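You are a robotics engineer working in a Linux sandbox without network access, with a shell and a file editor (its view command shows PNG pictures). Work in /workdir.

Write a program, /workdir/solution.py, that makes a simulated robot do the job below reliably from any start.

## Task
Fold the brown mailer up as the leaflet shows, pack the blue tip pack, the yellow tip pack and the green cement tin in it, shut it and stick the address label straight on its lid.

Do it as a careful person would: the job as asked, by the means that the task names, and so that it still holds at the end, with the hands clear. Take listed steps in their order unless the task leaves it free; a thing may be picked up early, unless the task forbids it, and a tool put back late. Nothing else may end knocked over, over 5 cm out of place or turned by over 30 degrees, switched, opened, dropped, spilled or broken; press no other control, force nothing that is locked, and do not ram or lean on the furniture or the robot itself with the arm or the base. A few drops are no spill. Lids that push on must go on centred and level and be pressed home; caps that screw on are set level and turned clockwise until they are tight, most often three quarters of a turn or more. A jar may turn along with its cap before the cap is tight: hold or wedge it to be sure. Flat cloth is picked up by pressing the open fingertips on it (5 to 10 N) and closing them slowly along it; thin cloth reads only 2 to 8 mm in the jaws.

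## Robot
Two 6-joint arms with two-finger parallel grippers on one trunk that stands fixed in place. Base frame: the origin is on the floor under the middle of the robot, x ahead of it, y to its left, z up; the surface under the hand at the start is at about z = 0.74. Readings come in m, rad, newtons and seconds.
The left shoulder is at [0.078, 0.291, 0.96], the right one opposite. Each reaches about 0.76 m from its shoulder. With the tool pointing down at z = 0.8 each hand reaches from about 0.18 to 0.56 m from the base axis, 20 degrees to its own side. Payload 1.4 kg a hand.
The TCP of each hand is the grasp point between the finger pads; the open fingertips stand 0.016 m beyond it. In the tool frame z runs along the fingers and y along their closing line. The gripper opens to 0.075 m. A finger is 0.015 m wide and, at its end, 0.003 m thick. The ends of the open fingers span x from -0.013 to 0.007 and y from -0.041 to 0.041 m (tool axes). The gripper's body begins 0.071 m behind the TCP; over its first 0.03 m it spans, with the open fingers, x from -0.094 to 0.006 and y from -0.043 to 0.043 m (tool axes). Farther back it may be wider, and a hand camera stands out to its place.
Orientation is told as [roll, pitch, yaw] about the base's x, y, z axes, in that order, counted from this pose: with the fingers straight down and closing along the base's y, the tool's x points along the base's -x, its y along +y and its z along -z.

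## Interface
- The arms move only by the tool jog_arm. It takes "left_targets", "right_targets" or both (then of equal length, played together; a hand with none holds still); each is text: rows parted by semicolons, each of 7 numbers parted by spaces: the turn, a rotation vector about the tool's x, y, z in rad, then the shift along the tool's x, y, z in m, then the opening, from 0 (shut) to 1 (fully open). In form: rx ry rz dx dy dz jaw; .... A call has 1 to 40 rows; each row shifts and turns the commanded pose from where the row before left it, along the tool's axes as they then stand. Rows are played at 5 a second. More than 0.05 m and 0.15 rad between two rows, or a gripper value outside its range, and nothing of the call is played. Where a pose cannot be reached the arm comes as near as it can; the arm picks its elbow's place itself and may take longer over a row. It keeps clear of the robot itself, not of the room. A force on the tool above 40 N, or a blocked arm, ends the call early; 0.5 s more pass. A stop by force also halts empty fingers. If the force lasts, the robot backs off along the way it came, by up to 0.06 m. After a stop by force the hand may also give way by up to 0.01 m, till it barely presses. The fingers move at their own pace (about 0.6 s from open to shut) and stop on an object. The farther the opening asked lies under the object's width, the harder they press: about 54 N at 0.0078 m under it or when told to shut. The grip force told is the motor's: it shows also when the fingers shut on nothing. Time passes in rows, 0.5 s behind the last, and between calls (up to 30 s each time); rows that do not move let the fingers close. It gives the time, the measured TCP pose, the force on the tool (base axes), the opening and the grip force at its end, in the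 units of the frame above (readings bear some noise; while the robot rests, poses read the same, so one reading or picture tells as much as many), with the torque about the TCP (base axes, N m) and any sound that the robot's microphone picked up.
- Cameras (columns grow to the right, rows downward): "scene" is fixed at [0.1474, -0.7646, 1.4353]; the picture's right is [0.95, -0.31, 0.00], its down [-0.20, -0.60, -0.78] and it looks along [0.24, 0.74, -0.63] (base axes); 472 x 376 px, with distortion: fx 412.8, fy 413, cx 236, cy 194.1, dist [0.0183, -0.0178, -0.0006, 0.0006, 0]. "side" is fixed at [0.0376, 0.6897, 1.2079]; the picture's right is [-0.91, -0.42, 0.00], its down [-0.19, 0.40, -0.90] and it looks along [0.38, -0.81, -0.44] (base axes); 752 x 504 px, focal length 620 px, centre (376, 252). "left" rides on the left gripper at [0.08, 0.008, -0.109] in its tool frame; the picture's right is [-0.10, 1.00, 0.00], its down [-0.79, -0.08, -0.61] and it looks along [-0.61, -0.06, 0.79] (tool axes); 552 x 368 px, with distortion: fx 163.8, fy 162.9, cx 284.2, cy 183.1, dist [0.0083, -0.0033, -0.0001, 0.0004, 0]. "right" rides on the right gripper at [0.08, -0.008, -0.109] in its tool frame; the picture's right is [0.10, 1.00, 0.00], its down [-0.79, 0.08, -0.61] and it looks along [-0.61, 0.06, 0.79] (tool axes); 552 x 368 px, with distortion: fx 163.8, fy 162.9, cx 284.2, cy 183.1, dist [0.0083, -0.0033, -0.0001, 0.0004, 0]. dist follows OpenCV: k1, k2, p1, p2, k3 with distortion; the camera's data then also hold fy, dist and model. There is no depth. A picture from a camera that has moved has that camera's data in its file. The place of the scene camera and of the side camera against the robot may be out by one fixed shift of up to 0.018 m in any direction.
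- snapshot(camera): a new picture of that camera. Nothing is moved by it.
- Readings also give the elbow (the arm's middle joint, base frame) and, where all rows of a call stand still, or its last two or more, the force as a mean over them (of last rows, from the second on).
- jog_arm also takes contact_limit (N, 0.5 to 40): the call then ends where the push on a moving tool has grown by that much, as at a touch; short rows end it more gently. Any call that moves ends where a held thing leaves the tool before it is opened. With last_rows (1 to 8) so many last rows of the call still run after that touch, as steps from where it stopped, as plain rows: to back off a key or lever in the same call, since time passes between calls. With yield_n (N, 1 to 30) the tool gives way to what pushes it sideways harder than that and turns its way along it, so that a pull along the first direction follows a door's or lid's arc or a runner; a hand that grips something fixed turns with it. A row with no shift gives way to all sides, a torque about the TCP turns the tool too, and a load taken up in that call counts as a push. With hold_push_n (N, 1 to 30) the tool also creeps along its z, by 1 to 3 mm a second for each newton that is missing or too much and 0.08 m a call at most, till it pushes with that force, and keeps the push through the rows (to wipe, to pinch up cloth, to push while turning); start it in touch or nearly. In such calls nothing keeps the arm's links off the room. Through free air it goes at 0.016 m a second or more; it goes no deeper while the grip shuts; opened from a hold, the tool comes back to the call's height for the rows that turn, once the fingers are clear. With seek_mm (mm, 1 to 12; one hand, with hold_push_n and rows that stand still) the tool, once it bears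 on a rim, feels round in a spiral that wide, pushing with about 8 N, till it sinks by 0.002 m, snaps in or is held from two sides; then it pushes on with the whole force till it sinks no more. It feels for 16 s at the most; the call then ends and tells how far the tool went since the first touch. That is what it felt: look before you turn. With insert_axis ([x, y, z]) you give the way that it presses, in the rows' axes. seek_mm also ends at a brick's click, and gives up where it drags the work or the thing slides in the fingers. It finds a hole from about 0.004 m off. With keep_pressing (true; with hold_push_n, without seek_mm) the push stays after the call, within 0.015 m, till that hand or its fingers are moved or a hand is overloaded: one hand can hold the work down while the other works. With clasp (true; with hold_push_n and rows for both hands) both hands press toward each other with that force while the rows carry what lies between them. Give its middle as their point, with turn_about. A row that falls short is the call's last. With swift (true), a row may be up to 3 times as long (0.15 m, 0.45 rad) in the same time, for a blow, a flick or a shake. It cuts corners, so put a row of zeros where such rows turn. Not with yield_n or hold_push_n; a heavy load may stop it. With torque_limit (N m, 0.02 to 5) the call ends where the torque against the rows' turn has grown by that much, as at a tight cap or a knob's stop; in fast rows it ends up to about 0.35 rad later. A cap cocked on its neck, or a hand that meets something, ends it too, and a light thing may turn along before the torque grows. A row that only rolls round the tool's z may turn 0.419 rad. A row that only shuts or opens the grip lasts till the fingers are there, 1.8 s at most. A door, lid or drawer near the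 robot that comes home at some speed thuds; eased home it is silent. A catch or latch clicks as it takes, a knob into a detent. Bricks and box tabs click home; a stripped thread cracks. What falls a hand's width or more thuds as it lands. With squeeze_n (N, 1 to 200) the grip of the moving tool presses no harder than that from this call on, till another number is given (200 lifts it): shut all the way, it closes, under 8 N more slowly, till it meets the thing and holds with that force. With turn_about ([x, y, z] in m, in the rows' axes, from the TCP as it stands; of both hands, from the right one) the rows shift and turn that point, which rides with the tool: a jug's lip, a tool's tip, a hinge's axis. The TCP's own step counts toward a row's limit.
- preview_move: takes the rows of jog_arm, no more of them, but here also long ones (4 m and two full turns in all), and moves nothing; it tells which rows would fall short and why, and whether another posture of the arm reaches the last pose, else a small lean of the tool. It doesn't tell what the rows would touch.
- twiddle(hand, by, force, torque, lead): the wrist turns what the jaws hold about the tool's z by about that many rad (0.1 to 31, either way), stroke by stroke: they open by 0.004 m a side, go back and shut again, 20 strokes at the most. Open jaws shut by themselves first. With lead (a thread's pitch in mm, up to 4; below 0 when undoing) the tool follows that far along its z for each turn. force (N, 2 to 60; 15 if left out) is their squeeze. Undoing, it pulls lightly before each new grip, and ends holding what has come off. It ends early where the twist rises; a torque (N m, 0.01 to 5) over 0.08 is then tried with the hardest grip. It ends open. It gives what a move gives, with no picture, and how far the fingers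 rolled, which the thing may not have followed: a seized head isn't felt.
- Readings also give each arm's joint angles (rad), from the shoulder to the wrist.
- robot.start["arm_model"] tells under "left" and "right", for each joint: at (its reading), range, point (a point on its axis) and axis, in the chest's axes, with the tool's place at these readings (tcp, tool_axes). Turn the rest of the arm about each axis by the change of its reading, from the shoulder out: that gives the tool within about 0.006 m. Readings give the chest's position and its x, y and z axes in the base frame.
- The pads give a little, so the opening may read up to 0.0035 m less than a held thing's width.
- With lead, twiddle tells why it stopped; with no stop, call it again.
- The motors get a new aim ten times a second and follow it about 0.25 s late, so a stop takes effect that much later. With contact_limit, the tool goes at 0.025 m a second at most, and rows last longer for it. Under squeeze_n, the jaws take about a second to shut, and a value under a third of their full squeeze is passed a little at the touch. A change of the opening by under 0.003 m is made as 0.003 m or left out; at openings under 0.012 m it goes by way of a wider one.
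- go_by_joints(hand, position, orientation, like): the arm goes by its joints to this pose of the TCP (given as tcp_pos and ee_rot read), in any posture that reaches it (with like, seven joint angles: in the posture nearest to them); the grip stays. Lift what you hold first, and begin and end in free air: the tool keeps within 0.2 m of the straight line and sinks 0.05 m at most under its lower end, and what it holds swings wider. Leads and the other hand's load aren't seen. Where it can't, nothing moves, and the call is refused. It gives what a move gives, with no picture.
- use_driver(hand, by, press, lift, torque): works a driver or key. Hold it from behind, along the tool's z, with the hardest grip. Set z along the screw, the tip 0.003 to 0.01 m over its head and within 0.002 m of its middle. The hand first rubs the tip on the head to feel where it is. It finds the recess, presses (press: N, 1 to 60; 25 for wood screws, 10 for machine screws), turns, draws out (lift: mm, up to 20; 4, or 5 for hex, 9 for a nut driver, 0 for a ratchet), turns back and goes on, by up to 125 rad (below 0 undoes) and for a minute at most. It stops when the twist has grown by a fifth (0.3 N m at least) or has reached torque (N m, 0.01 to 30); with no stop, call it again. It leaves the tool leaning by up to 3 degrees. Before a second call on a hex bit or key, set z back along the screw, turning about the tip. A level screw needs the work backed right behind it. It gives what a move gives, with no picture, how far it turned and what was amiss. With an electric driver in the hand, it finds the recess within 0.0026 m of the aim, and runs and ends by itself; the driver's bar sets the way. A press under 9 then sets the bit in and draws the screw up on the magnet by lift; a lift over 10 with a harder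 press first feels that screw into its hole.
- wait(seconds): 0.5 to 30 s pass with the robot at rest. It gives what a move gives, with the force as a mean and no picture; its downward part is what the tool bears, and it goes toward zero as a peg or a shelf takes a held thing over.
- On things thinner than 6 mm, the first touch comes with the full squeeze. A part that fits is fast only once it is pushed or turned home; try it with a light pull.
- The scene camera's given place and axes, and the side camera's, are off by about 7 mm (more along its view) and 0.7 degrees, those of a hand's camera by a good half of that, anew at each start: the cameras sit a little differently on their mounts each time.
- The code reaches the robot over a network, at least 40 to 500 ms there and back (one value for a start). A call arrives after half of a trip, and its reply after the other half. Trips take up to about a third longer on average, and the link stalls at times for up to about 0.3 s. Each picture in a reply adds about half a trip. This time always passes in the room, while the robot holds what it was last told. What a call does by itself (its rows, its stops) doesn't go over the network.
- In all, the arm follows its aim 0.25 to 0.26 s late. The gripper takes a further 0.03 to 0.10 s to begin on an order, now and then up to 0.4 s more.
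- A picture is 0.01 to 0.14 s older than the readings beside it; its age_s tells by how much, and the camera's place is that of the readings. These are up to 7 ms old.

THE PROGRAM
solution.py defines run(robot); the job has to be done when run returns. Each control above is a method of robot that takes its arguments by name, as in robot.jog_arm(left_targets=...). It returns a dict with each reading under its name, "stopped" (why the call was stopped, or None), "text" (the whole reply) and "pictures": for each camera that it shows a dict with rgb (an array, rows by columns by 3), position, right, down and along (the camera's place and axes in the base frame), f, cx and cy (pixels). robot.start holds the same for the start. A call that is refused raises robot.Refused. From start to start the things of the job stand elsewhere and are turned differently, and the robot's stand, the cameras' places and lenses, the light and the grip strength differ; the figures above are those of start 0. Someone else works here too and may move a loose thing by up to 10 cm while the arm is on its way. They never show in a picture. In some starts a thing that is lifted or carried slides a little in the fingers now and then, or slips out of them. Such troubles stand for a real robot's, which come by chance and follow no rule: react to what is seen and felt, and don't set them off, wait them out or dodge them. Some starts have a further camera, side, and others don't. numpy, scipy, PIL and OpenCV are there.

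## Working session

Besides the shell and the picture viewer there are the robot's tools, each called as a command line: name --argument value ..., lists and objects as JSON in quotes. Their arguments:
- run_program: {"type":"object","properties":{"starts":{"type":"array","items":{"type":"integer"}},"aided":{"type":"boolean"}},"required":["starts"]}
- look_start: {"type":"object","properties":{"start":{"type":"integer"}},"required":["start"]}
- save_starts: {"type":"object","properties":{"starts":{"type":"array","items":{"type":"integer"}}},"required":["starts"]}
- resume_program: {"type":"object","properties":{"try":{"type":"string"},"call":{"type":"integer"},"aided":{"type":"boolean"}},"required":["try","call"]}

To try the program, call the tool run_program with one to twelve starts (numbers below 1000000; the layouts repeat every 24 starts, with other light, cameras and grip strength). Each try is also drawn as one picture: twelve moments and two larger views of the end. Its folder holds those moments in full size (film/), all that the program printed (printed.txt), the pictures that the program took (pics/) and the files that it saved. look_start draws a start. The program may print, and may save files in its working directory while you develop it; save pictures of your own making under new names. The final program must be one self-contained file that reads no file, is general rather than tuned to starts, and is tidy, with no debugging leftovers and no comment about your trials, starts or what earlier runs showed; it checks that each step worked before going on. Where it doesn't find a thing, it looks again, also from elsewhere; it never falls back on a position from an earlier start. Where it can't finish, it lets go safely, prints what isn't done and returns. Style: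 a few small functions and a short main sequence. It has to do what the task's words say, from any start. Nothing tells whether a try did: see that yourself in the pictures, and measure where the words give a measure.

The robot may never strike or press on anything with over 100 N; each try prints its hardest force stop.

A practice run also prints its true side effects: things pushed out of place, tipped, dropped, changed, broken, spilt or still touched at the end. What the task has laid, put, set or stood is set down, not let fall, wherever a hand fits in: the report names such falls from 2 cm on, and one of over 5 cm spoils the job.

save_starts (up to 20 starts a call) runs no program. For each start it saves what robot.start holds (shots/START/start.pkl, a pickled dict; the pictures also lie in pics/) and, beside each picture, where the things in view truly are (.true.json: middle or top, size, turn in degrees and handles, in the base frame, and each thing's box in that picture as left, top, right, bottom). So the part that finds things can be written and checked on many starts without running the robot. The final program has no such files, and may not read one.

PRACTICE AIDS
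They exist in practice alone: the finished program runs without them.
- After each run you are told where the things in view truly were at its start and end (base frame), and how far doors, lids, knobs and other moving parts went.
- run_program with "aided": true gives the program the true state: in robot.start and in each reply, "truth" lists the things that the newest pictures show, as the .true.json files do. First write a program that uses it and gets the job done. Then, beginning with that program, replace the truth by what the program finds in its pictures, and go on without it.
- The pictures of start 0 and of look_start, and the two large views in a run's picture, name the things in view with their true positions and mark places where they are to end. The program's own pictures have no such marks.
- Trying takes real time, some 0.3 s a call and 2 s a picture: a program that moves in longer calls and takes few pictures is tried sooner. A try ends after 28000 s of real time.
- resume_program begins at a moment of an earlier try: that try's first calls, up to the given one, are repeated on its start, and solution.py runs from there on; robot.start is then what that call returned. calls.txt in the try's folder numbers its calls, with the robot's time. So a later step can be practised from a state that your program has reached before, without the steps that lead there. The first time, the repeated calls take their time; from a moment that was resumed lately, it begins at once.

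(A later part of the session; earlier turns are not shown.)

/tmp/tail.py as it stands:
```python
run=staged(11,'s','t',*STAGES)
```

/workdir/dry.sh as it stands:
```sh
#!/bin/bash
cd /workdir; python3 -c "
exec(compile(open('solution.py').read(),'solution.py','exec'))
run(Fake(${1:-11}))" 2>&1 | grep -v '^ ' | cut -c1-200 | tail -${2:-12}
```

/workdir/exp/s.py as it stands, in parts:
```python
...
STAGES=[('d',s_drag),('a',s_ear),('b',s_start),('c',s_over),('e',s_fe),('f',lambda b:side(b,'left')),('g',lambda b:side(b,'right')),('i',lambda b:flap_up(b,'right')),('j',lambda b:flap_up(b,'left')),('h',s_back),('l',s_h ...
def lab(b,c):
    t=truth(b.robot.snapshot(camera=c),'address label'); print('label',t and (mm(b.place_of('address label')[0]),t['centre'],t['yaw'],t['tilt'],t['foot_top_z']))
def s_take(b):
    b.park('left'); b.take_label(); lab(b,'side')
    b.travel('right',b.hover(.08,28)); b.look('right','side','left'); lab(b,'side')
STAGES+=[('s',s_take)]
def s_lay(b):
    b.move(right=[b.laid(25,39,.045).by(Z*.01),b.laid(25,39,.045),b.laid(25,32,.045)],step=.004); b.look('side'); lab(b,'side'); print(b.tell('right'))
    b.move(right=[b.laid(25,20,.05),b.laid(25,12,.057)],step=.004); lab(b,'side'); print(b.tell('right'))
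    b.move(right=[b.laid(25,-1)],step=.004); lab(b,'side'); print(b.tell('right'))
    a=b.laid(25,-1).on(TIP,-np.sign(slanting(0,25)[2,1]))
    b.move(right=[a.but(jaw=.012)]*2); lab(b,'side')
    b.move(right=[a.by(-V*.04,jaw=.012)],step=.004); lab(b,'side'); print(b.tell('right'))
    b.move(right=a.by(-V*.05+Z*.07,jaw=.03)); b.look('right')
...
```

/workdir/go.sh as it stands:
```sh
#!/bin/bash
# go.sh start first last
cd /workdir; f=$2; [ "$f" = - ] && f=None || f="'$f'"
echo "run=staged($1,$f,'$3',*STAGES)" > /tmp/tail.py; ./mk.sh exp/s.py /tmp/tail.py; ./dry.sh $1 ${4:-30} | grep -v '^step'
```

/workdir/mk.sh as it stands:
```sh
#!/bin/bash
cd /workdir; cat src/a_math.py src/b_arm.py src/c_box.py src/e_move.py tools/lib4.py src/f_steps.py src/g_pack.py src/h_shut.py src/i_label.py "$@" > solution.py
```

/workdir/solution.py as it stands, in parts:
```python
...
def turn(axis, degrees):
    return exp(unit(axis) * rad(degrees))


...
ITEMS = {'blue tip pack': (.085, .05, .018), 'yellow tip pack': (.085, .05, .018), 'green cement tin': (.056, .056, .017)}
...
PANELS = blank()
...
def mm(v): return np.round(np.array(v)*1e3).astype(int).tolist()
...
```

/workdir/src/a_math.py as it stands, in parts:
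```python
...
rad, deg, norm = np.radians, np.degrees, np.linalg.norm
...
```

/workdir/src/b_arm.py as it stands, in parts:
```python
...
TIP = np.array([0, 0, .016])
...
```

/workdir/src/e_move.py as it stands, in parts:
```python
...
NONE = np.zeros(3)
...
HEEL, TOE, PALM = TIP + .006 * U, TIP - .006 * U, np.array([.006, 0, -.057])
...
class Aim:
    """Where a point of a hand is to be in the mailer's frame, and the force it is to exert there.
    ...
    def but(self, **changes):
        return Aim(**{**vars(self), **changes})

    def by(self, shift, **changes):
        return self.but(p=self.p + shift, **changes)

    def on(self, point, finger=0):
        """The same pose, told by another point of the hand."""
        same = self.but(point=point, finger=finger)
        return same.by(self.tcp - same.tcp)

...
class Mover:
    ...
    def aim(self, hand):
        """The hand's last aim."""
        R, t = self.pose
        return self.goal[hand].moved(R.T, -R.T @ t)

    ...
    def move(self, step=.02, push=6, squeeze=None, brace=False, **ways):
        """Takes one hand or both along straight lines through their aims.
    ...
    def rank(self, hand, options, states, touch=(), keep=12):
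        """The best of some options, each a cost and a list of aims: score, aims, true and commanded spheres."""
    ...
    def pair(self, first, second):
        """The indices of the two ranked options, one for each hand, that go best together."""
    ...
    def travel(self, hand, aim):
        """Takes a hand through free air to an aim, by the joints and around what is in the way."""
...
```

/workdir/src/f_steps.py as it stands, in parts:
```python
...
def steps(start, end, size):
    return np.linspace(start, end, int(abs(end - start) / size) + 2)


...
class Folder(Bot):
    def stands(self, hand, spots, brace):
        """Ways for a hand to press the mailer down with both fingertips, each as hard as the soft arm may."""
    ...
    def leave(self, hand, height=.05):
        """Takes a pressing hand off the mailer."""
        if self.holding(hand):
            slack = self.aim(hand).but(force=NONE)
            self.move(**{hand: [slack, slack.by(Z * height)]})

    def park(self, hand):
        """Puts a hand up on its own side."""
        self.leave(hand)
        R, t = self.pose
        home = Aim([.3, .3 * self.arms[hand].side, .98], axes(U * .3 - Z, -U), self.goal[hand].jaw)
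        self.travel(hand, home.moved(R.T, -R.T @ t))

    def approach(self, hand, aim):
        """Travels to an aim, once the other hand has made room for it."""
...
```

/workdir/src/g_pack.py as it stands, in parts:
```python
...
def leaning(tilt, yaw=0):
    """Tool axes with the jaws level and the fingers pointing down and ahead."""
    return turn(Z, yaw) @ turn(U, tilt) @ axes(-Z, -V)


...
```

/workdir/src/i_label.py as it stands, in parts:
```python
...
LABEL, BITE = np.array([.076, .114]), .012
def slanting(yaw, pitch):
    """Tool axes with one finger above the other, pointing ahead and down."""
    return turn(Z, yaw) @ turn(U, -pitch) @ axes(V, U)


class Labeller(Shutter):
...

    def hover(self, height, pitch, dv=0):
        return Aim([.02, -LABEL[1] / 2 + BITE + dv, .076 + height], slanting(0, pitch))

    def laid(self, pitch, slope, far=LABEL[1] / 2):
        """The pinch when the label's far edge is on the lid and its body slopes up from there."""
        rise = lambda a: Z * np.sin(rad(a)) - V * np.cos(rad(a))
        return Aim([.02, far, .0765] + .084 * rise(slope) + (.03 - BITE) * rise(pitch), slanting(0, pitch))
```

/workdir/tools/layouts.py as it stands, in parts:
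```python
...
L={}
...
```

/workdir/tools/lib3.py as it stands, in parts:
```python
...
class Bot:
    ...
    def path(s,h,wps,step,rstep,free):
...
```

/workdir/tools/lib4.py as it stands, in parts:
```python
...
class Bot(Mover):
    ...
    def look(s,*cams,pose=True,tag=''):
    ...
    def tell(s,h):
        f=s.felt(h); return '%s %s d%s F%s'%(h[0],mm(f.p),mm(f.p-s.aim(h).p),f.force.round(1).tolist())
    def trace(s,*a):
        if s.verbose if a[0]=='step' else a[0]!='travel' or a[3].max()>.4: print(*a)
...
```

View /workdir/v/a.png

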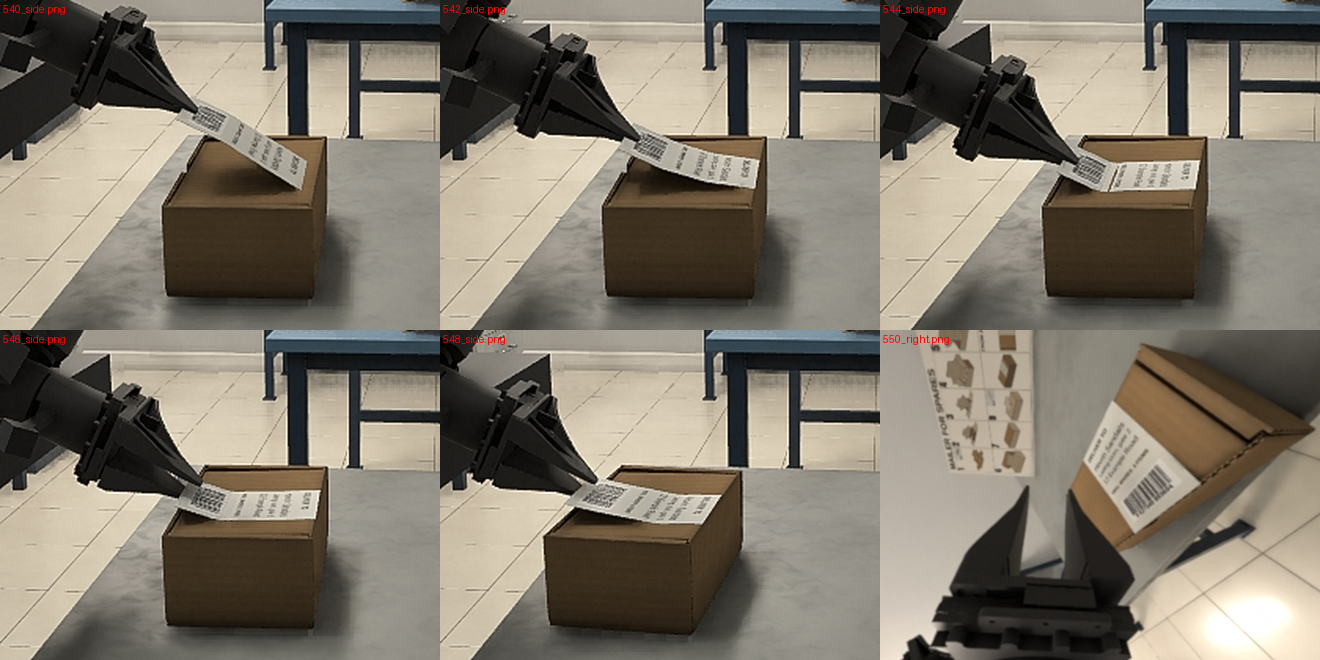

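```bash
cd /workdir; python3 - <<'E'
p='src/i_label.py'; s=open(p).read()
s=s[:s.index('    def hover')]+'''    def laid(self, pitch, slope):
        """The pinch when the label's far edge is in its place on the lid and its body slopes up from there."""
        def rise(a):
            return Z * np.sin(rad(a)) - V * np.cos(rad(a))
        return Aim([.02, LABEL[1] / 2 - .001 - slope / 8000, .0765] + .084 * rise(slope) + (.03 - BITE) * rise(pitch), slanting(0, pitch))

    def stick_label(self, pitches=(22, 26, 30, 35, 40, 45)):
        """Lays the label on the lid, pins it there with the other hand and draws the fingers off it."""
        options = [(pitch / 100, [self.laid(pitch, 0), self.laid(pitch, 0).by(-V * .04), self.laid(pitch, 40)]) for pitch in pitches]
        pins = [(cost, [aim.by(Z * .073)]) for cost, (aim,) in self.stands('left', [(0, (.02, .03))], NONE)]
        choice, pin = self.pair(self.rank('right', options, [{}], ['lid', 'front', 'tuck']), self.rank('left', pins, [{}], ['lid'], keep=60))
        at, pin = partial(self.laid, pitches[choice]), pins[pin][1][0]
        self.trace('stick', pitches[choice], pin.R[:, 2], *self.margin)
        self.travel('right', at(40).by(Z * .03))
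        self.move(right=[at(a) for a in steps(40, -1, 5)], step=.005)
        self.approach('left', pin.by(Z * .04))
        self.move(left=[pin.by(Z * h, force=NONE) for h in (.008, .004, .001)] + [pin.but(force=-14 * Z)])
        free = at(-1).on(TIP, -np.sign(at(0).R[2, 1])).but(jaw=.012)
        self.move(right=[free, free])
        for d in .01, .02, .03, .045:
            self.move(right=free.by(-V * d), step=.004); print(self.tell('right')); self.look('side', pose=False)
        self.move(right=free.by(-V * .045 + Z * .05))
        self.leave('left')

    def press_label(self):
        rows = [Aim([.02, v, .076], leaning(20, -25), .04, -7 * Z, HEEL) for v in np.linspace(.047, -.047, 8)]
        self.approach('left', rows[0].by(Z * .03))
        self.move(left=[aim for row in rows for aim in (row.by(Z * .004, force=NONE), row.but(force=NONE), row, row, row.by(Z * .007, force=NONE))], push=4)
        self.move(left=self.aim('left').by(Z * .04))
'''
open(p,'w').write(s)
p='exp/s.py'; s=open(p).read()
s=s[:s.index('def s_lay')].replace("    b.travel('right',b.hover(.08,28)); b.look('right','side','left'); lab(b,'side')\n","")+'''def s_lay(b):
    b.stick_label(); lab(b,'side'); b.look('left'); b.press_label(); b.park('left'); b.look('left','side'); lab(b,'side')
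STAGES+=[('t',s_lay)]
'''
open(p,'w').write(s)
E
./go.sh 11 s t 12
```

```text
stick 26 [ 0.492 -0.454 -0.743] [0.576 0.081 0.01  0.042 7.732] [0.182 0.094 0.229 0.005 7.831] 0.03 0.02
r [20, -54, 83] d[0, 0, 0] F[0.0, 0.0, 0.0]
r [20, -64, 83] d[0, 0, 0] F[0.0, 0.0, 0.0]
r [20, -74, 83] d[0, 0, 0] F[0.0, 0.0, 0.0]
r [20, -89, 83] d[0, 0, 0] F[0.0, 0.0, 0.0]
FAILED the left hand cannot reach
```

resume_program --try "runs/086_start11" --call 465 --aided true

```text
start 11: the program ran to its end; ended at 809 s after 14 calls; force stops 0; side effects: parcel label is still touched; picture: runs/088_start11/film.png
truly, at the start (base frame, m): brown mailer middle [0.421, -0.001, 0.741], turned -98.0 degrees; blue tip pack middle [0.369, 0.274, 0.749], turned -116.0 degrees; brown mailer inside top [0.425, -0.001, 0.743], turned -98.0 degrees; yellow tip pack middle [0.551, 0.285, 0.749], turned 166.0 degrees; green cement tin middle [0.632, 0.184, 0.748], turned 66.0 degrees; address label middle [0.54, -0.367, 0.815], turned -99.0 degrees; brown mailer right front ear middle [0.313, -0.107, 0.741], turned to -0.0 degrees (shut 90.0, open 0.0); brown mailer right outer wall middle [0.402, -0.135, 0.741], turned to -0.0 degrees (shut 90.0, open 0.0); brown mailer right wall top middle [0.396, -0.174, 0.741], turned to 0.0 degrees (shut 90.0, open 0.0); brown mailer right inner wall middle [0.391, -0.213, 0.741], turned to 0.0 degrees (shut 90.0, open 0.0); brown mailer front wall middle [0.329, 0.012, 0.741], turned to -0.0 degrees (shut 90.0, open 0.0); brown mailer right back ear middle [0.495, -0.133, 0.741], turned to 0.0 degrees (shut 90.0, open 0.0); brown mailer back wall middle [0.513, -0.014, 0.741], turned to -0.0 degrees (shut 90.0, open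 0.0); brown mailer left front ear middle [0.347, 0.131, 0.741], turned to -0.0 degrees (shut 90.0, open 0.0); brown mailer right lid wing middle [0.587, -0.139, 0.741], turned to 0.0 degrees (shut 90.0, open 0.0); brown mailer left outer wall middle [0.439, 0.133, 0.741], turned to -0.0 degrees (shut 90.0, open 0.0)
truly, at the end (base frame, m): brown mailer middle [0.416, -0.001, 0.741], turned -87.0 degrees; address label middle [0.414, -0.021, 0.815], turned -87.0 degrees; brown mailer lid middle [0.416, -0.001, 0.812], turned to 91.4 degrees (shut 90.0, open 0.0); brown mailer back wall middle [0.472, 0.001, 0.778], turned to 91.0 degrees (shut 90.0, open 0.0); brown mailer right wall top middle [0.42, -0.096, 0.815], turned to 89.8 degrees (shut 90.0, open 0.0); brown mailer right lid wing middle [0.422, -0.089, 0.785], turned to 89.2 degrees (shut 90.0, open 0.0); brown mailer right inner wall middle [0.42, -0.093, 0.779], turned to 89.6 degrees (shut 90.0, open 0.0); brown mailer tuck flap middle [0.362, -0.004, 0.777], turned to 88.3 degrees (shut 90.0, open 0.0); brown mailer right outer wall middle [0.42, -0.1, 0.778], turned to 89.6 degrees (shut 90.0, open 0.0); brown mailer front wall middle [0.359, -0.004, 0.778], turned to 89.3 degrees (shut 90.0, open 0.0); brown mailer left wall top middle [0.412, 0.094, 0.815], turned to 90.3 degrees (shut 90.0, open 0.0); brown mailer left lid wing middle [0.414, 0.086, 0.785], turned to 89.2 degrees (shut 90.0, open 0.0); brown mailer right front ear middle [0.389, -0.098, 0.777], turned to 89.5 degrees (shut 90.0, open 0.0); brown mailer left inner wall middle [0.412, 0.09, 0.779], turned to 89.2 degrees (shut 90.0, open 0.0); brown mailer left outer wall middle [0.411, 0.097, 0.778], turned to 89.6 degrees (shut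 90.0, open 0.0); label feeder middle [0.565, -0.371, 0.777], turned -99.0 degrees
truly, parts that move: brown mailer right front ear turns from 90 (shut) to 0 (open) degrees: -0 at the start, -0 to 89.5 on the way, 89.5 at the end; brown mailer right outer wall turns from 90 (shut) to 0 (open) degrees: -0 at the start, -0 to 89.6 on the way, 89.6 at the end; brown mailer right wall top turns from 90 (shut) to 0 (open) degrees: 0 at the start, 0 to 89.9 on the way, 89.8 at the end; brown mailer right inner wall turns from 90 (shut) to 0 (open) degrees: 0 at the start, 0 to 89.6 on the way, 89.6 at the end; brown mailer front wall turns from 90 (shut) to 0 (open) degrees: -0 at the start, -0 to 89.3 on the way, 89.3 at the end; brown mailer right back ear turns from 90 (shut) to 0 (open) degrees: 0 at the start, 0 to 0 on the way, 0 at the end; brown mailer back wall turns from 90 (shut) to 0 (open) degrees: -0 at the start, -0 to 91 on the way, 91 at the end; brown mailer left front ear turns from 90 (shut) to 0 (open) degrees: -0 at the start, -0 to -0 on the way, -0 at the end
stick 26 [ 0.492 -0.454 -0.743] [0.576 0.081 0.01  0.042 7.732] [0.182 0.094 0.229 0.005 7.831] 0.03 0.02
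r [21, -55, 81] d[1, 0, -2] F[0.3, -0.6, 0.2]
  None
r [20, -65, 81] d[0, -1, -2] F[0.5, -0.5, -0.0]
  
r [24, -75, 80] d[4, -1, -3] F[-0.3, -0.0, 0.5]
  
r [21, -89, 81] d[1, 0, -2] F[-0.2, -0.2, 0.7]
  
FAILED the left hand cannot reach
```

```bash
cd /workdir; cat > /tmp/t2.py <<'E'
import sys; sys.path[:0]=['/workdir','/workdir/tools']
from solution import *
from layouts import L
out=np.vstack([p.outline for p in PANELS.values()])
for s in range(24):
    d=L[s]; m=d['brown mailer']; P=out@turn(Z,m['yaw']).T+m['centre']
    f=d.get('label feeder'); l=d['address label']
    print('%2d box %.2f %5.2f %4d x%.3f..%.2f | lab %.2f %.2f %4d %s|'%(s,*m['centre'][:2],m['yaw'],P[:,0].min(),P[:,0].max(),*l['centre'][:2],l['yaw'],mm(turn(Z,-l['yaw'])@(np.array(f['centre'])-l['centre']))[:2] if f else ''),' '.join('%.2f,%.2f,%d'%(*d[n]['centre'][:2],d[n]['yaw']%180) for n in ITEMS))
print({n for d in L.values() for n in d if 'mailer' not in n})
print(sorted((round(t['centre'][1]+max(t['size'][:2])/2-d['address label']['centre'][1],2),n,t['foot_top_z'][1]) for d in L.values() for n,t in d.items() if 'mailer' not in n and n not in ITEMS and 'label' not in n and 'size' in t)[-8:])
E
python3 /tmp/t2.py
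```

```text
 0 box 0.39 -0.08  -34 x0.154..0.63 | lab 0.30 -0.39 -101 | 0.25,0.19,111 0.38,0.22,100 0.65,0.21,44
 1 box 0.32 -0.12 -102 x0.171..0.63 | lab 0.36 -0.48  -68 | 0.47,0.06,174 0.24,0.21,125 0.58,0.11,31
 2 box 0.36 -0.09  -98 x0.223..0.68 | lab 0.51 -0.36  -84 | 0.38,0.24,2 0.49,0.20,78 0.65,0.05,116
 3 box 0.41 -0.13  -81 x0.264..0.72 | lab 0.45 -0.47  -85 | 0.63,0.13,15 0.52,0.13,67 0.33,0.17,109
 4 box 0.40  0.01  -79 x0.252..0.71 | lab 0.34 -0.37  -90 | 0.42,0.32,172 0.64,0.25,164 0.54,0.26,4
 5 box 0.42 -0.04 -154 x0.175..0.67 | lab 0.27 -0.39  -78 [1, 26]| 0.29,0.19,41 0.42,0.23,73 0.51,0.22,105
 6 box 0.43 -0.05  -86 x0.301..0.75 | lab 0.55 -0.33 -113 | 0.34,0.24,49 0.64,0.23,103 0.71,0.12,29
 7 box 0.45 -0.05  -83 x0.308..0.76 | lab 0.62 -0.38  -65 | 0.74,0.28,151 0.55,0.29,144 0.62,0.18,79
 8 box 0.43 -0.10 -111 x0.267..0.74 | lab 0.48 -0.37 -121 [1, 26]| 0.39,0.22,28 0.56,0.20,17 0.68,0.14,17
 9 box 0.45 -0.14  -83 x0.309..0.76 | lab 0.58 -0.43 -115 | 0.39,0.17,68 0.67,0.17,11 0.55,0.12,142
10 box 0.34 -0.01  -79 x0.195..0.66 | lab 0.55 -0.28 -105 | 0.40,0.28,167 0.51,0.32,66 0.62,0.27,100
11 box 0.42 -0.00  -98 x0.280..0.73 | lab 0.54 -0.37  -99 | 0.37,0.27,64 0.55,0.28,166 0.63,0.18,66
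12 box 0.43 -0.08  -81 x0.291..0.75 | lab 0.57 -0.38 -115 | 0.41,0.23,107 0.59,0.24,104 0.50,0.23,45
13 box 0.39 -0.05  -57 x0.214..0.69 | lab 0.55 -0.37 -109 | 0.48,0.27,6 0.68,0.19,100 0.60,0.24,21
14 box 0.39  0.03  -65 x0.226..0.70 | lab 0.60 -0.20  -81 | 0.46,0.35,115 0.65,0.33,159 0.76,0.34,10
15 box 0.41 -0.04  -73 x0.254..0.72 | lab 0.28 -0.30  -68 [1, 26]| 0.41,0.30,3 0.47,0.23,178 0.58,0.28,68
16 box 0.34  0.04 -104 x0.193..0.66 | lab 0.39 -0.27  -78 | 0.49,0.39,175 0.53,0.25,47 0.65,0.29,135
17 box 0.45  0.07 -114 x0.286..0.76 | lab 0.54 -0.33  -97 | 0.39,0.32,135 0.75,0.35,0 0.69,0.24,70
18 box 0.43  0.02  -90 x0.305..0.74 | lab 0.47 -0.32  -78 [1, 26]| 0.57,0.34,121 0.60,0.21,10 0.69,0.35,145
19 box 0.34 -0.01 -103 x0.194..0.66 | lab 0.52 -0.43  -83 | 0.51,0.20,97 0.64,0.16,8 0.63,0.24,116
20 box 0.36 -0.05  -72 x0.198..0.67 | lab 0.54 -0.31  -99 | 0.29,0.29,14 0.45,0.29,148 0.57,0.23,131
21 box 0.29  0.05  -82 x0.145..0.60 | lab 0.27 -0.39  -87 | 0.41,0.28,114 0.57,0.22,4 0.55,0.31,160
22 box 0.34 -0.04 -108 x0.184..0.65 | lab 0.49 -0.34  -86 | 0.28,0.23,132 0.46,0.23,24 0.54,0.13,70
23 box 0.44 -0.05  -81 x0.296..0.75 | lab 0.57 -0.35  -58 | 0.42,0.29,107 0.52,0.29,171 0.56,0.19,162
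{'address label', 'blue tip pack', 'yellow tip pack', 'white dye bottle', 'green cement tin', 'dauber brush', 'label feeder', 'black polish lid', 'brown polish tin'}
[(-0.28, 'black polish lid', 0.752), (-0.28, 'brown polish tin', 0.772), (-0.27, 'brown polish tin', 0.772), (-0.2, 'dauber brush', 0.814), (-0.2, 'white dye bottle', 0.821), (-0.19, 'dauber brush', 0.814), (-0.19, 'white dye bottle', 0.821)]
```

View /workdir/v/layouts.png

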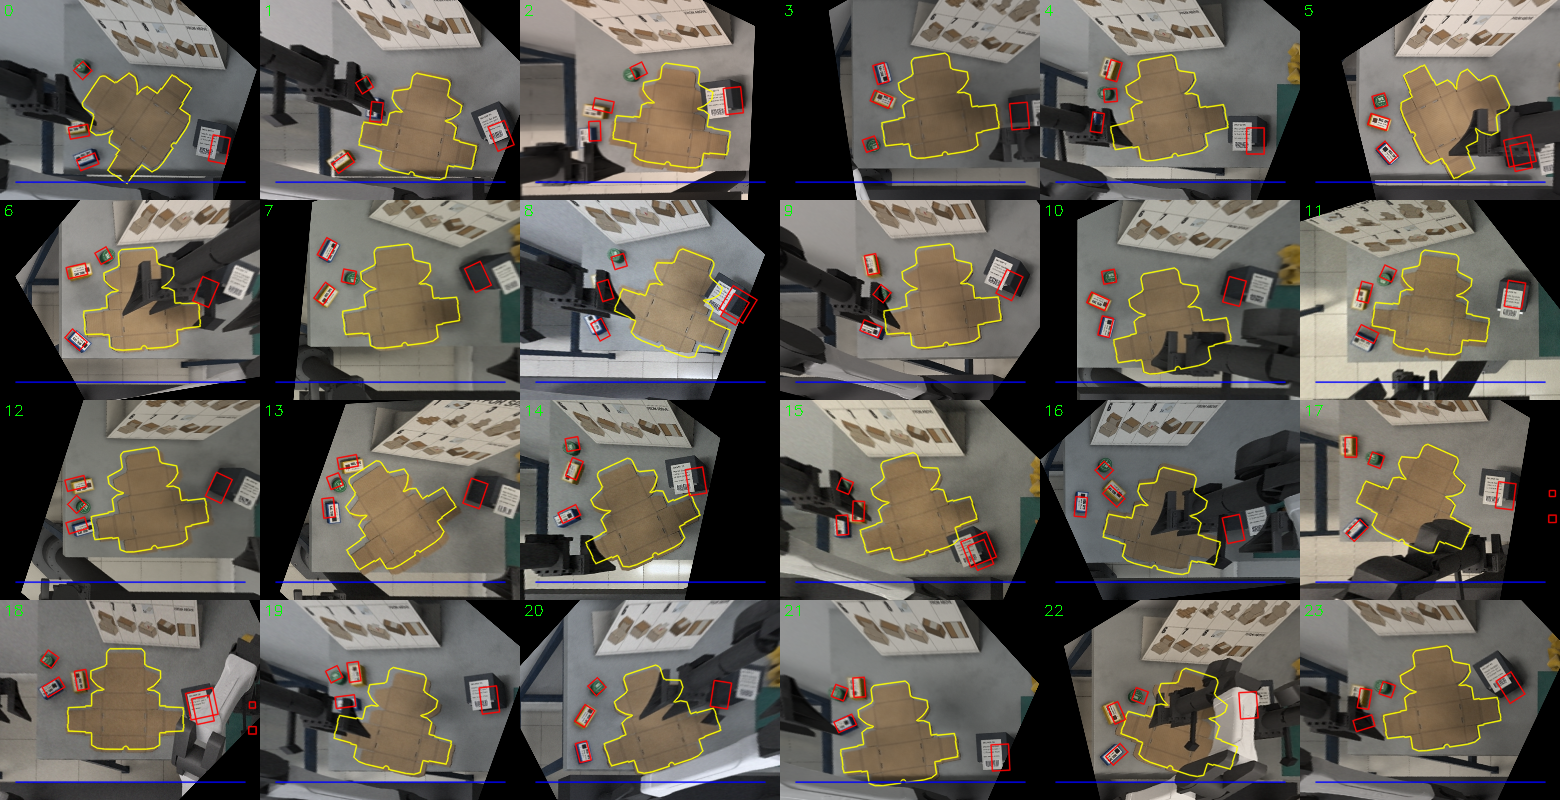

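```bash
cd /workdir; wc -l src/*.py tools/*.py exp/s.py; cat mk.sh go.sh dry.sh
```

```text
    44 src/a_math.py
   138 src/b_arm.py
    74 src/c_box.py
   242 src/e_move.py
   346 src/f_steps.py
    79 src/g_pack.py
    96 src/h_shut.py
    68 src/i_label.py
    18 tools/avg.py
    38 tools/ba.py
    14 tools/body.py
    13 tools/cal11.py
     6 tools/cam.py
    37 tools/errm.py
    19 tools/errm2.py
     7 tools/errm3.py
    29 tools/errm4.py
    23 tools/errm5.py
    84 tools/fit1.py
    15 tools/g1.py
    38 tools/g2.py
    34 tools/kin.py
    26 tools/layouts.py
    66 tools/lib0.py
    74 tools/lib1.py
   107 tools/lib2.py
   115 tools/lib3.py
    84 tools/lib4.py
    13 tools/mont.py
    20 tools/pr.py
    31 tools/pr2.py
    14 tools/pr3.py
    22 tools/pr4.py
     8 tools/rect.py
    12 tools/trk.py
    43 exp/s.py
  2097 total
#!/bin/bash
cd /workdir; cat src/a_math.py src/b_arm.py src/c_box.py src/e_move.py tools/lib4.py src/f_steps.py src/g_pack.py src/h_shut.py src/i_label.py "$@" > solution.py
#!/bin/bash
# go.sh start first last
cd /workdir; f=$2; [ "$f" = - ] && f=None || f="'$f'"
echo "run=staged($1,$f,'$3',*STAGES)" > /tmp/tail.py; ./mk.sh exp/s.py /tmp/tail.py; ./dry.sh $1 ${4:-30} | grep -v '^step'
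#!/bin/bash
cd /workdir; python3 -c "
exec(compile(open('solution.py').read(),'solution.py','exec'))
run(Fake(${1:-11}))" 2>&1 | grep -v '^ ' | cut -c1-200 | tail -${2:-12}
```

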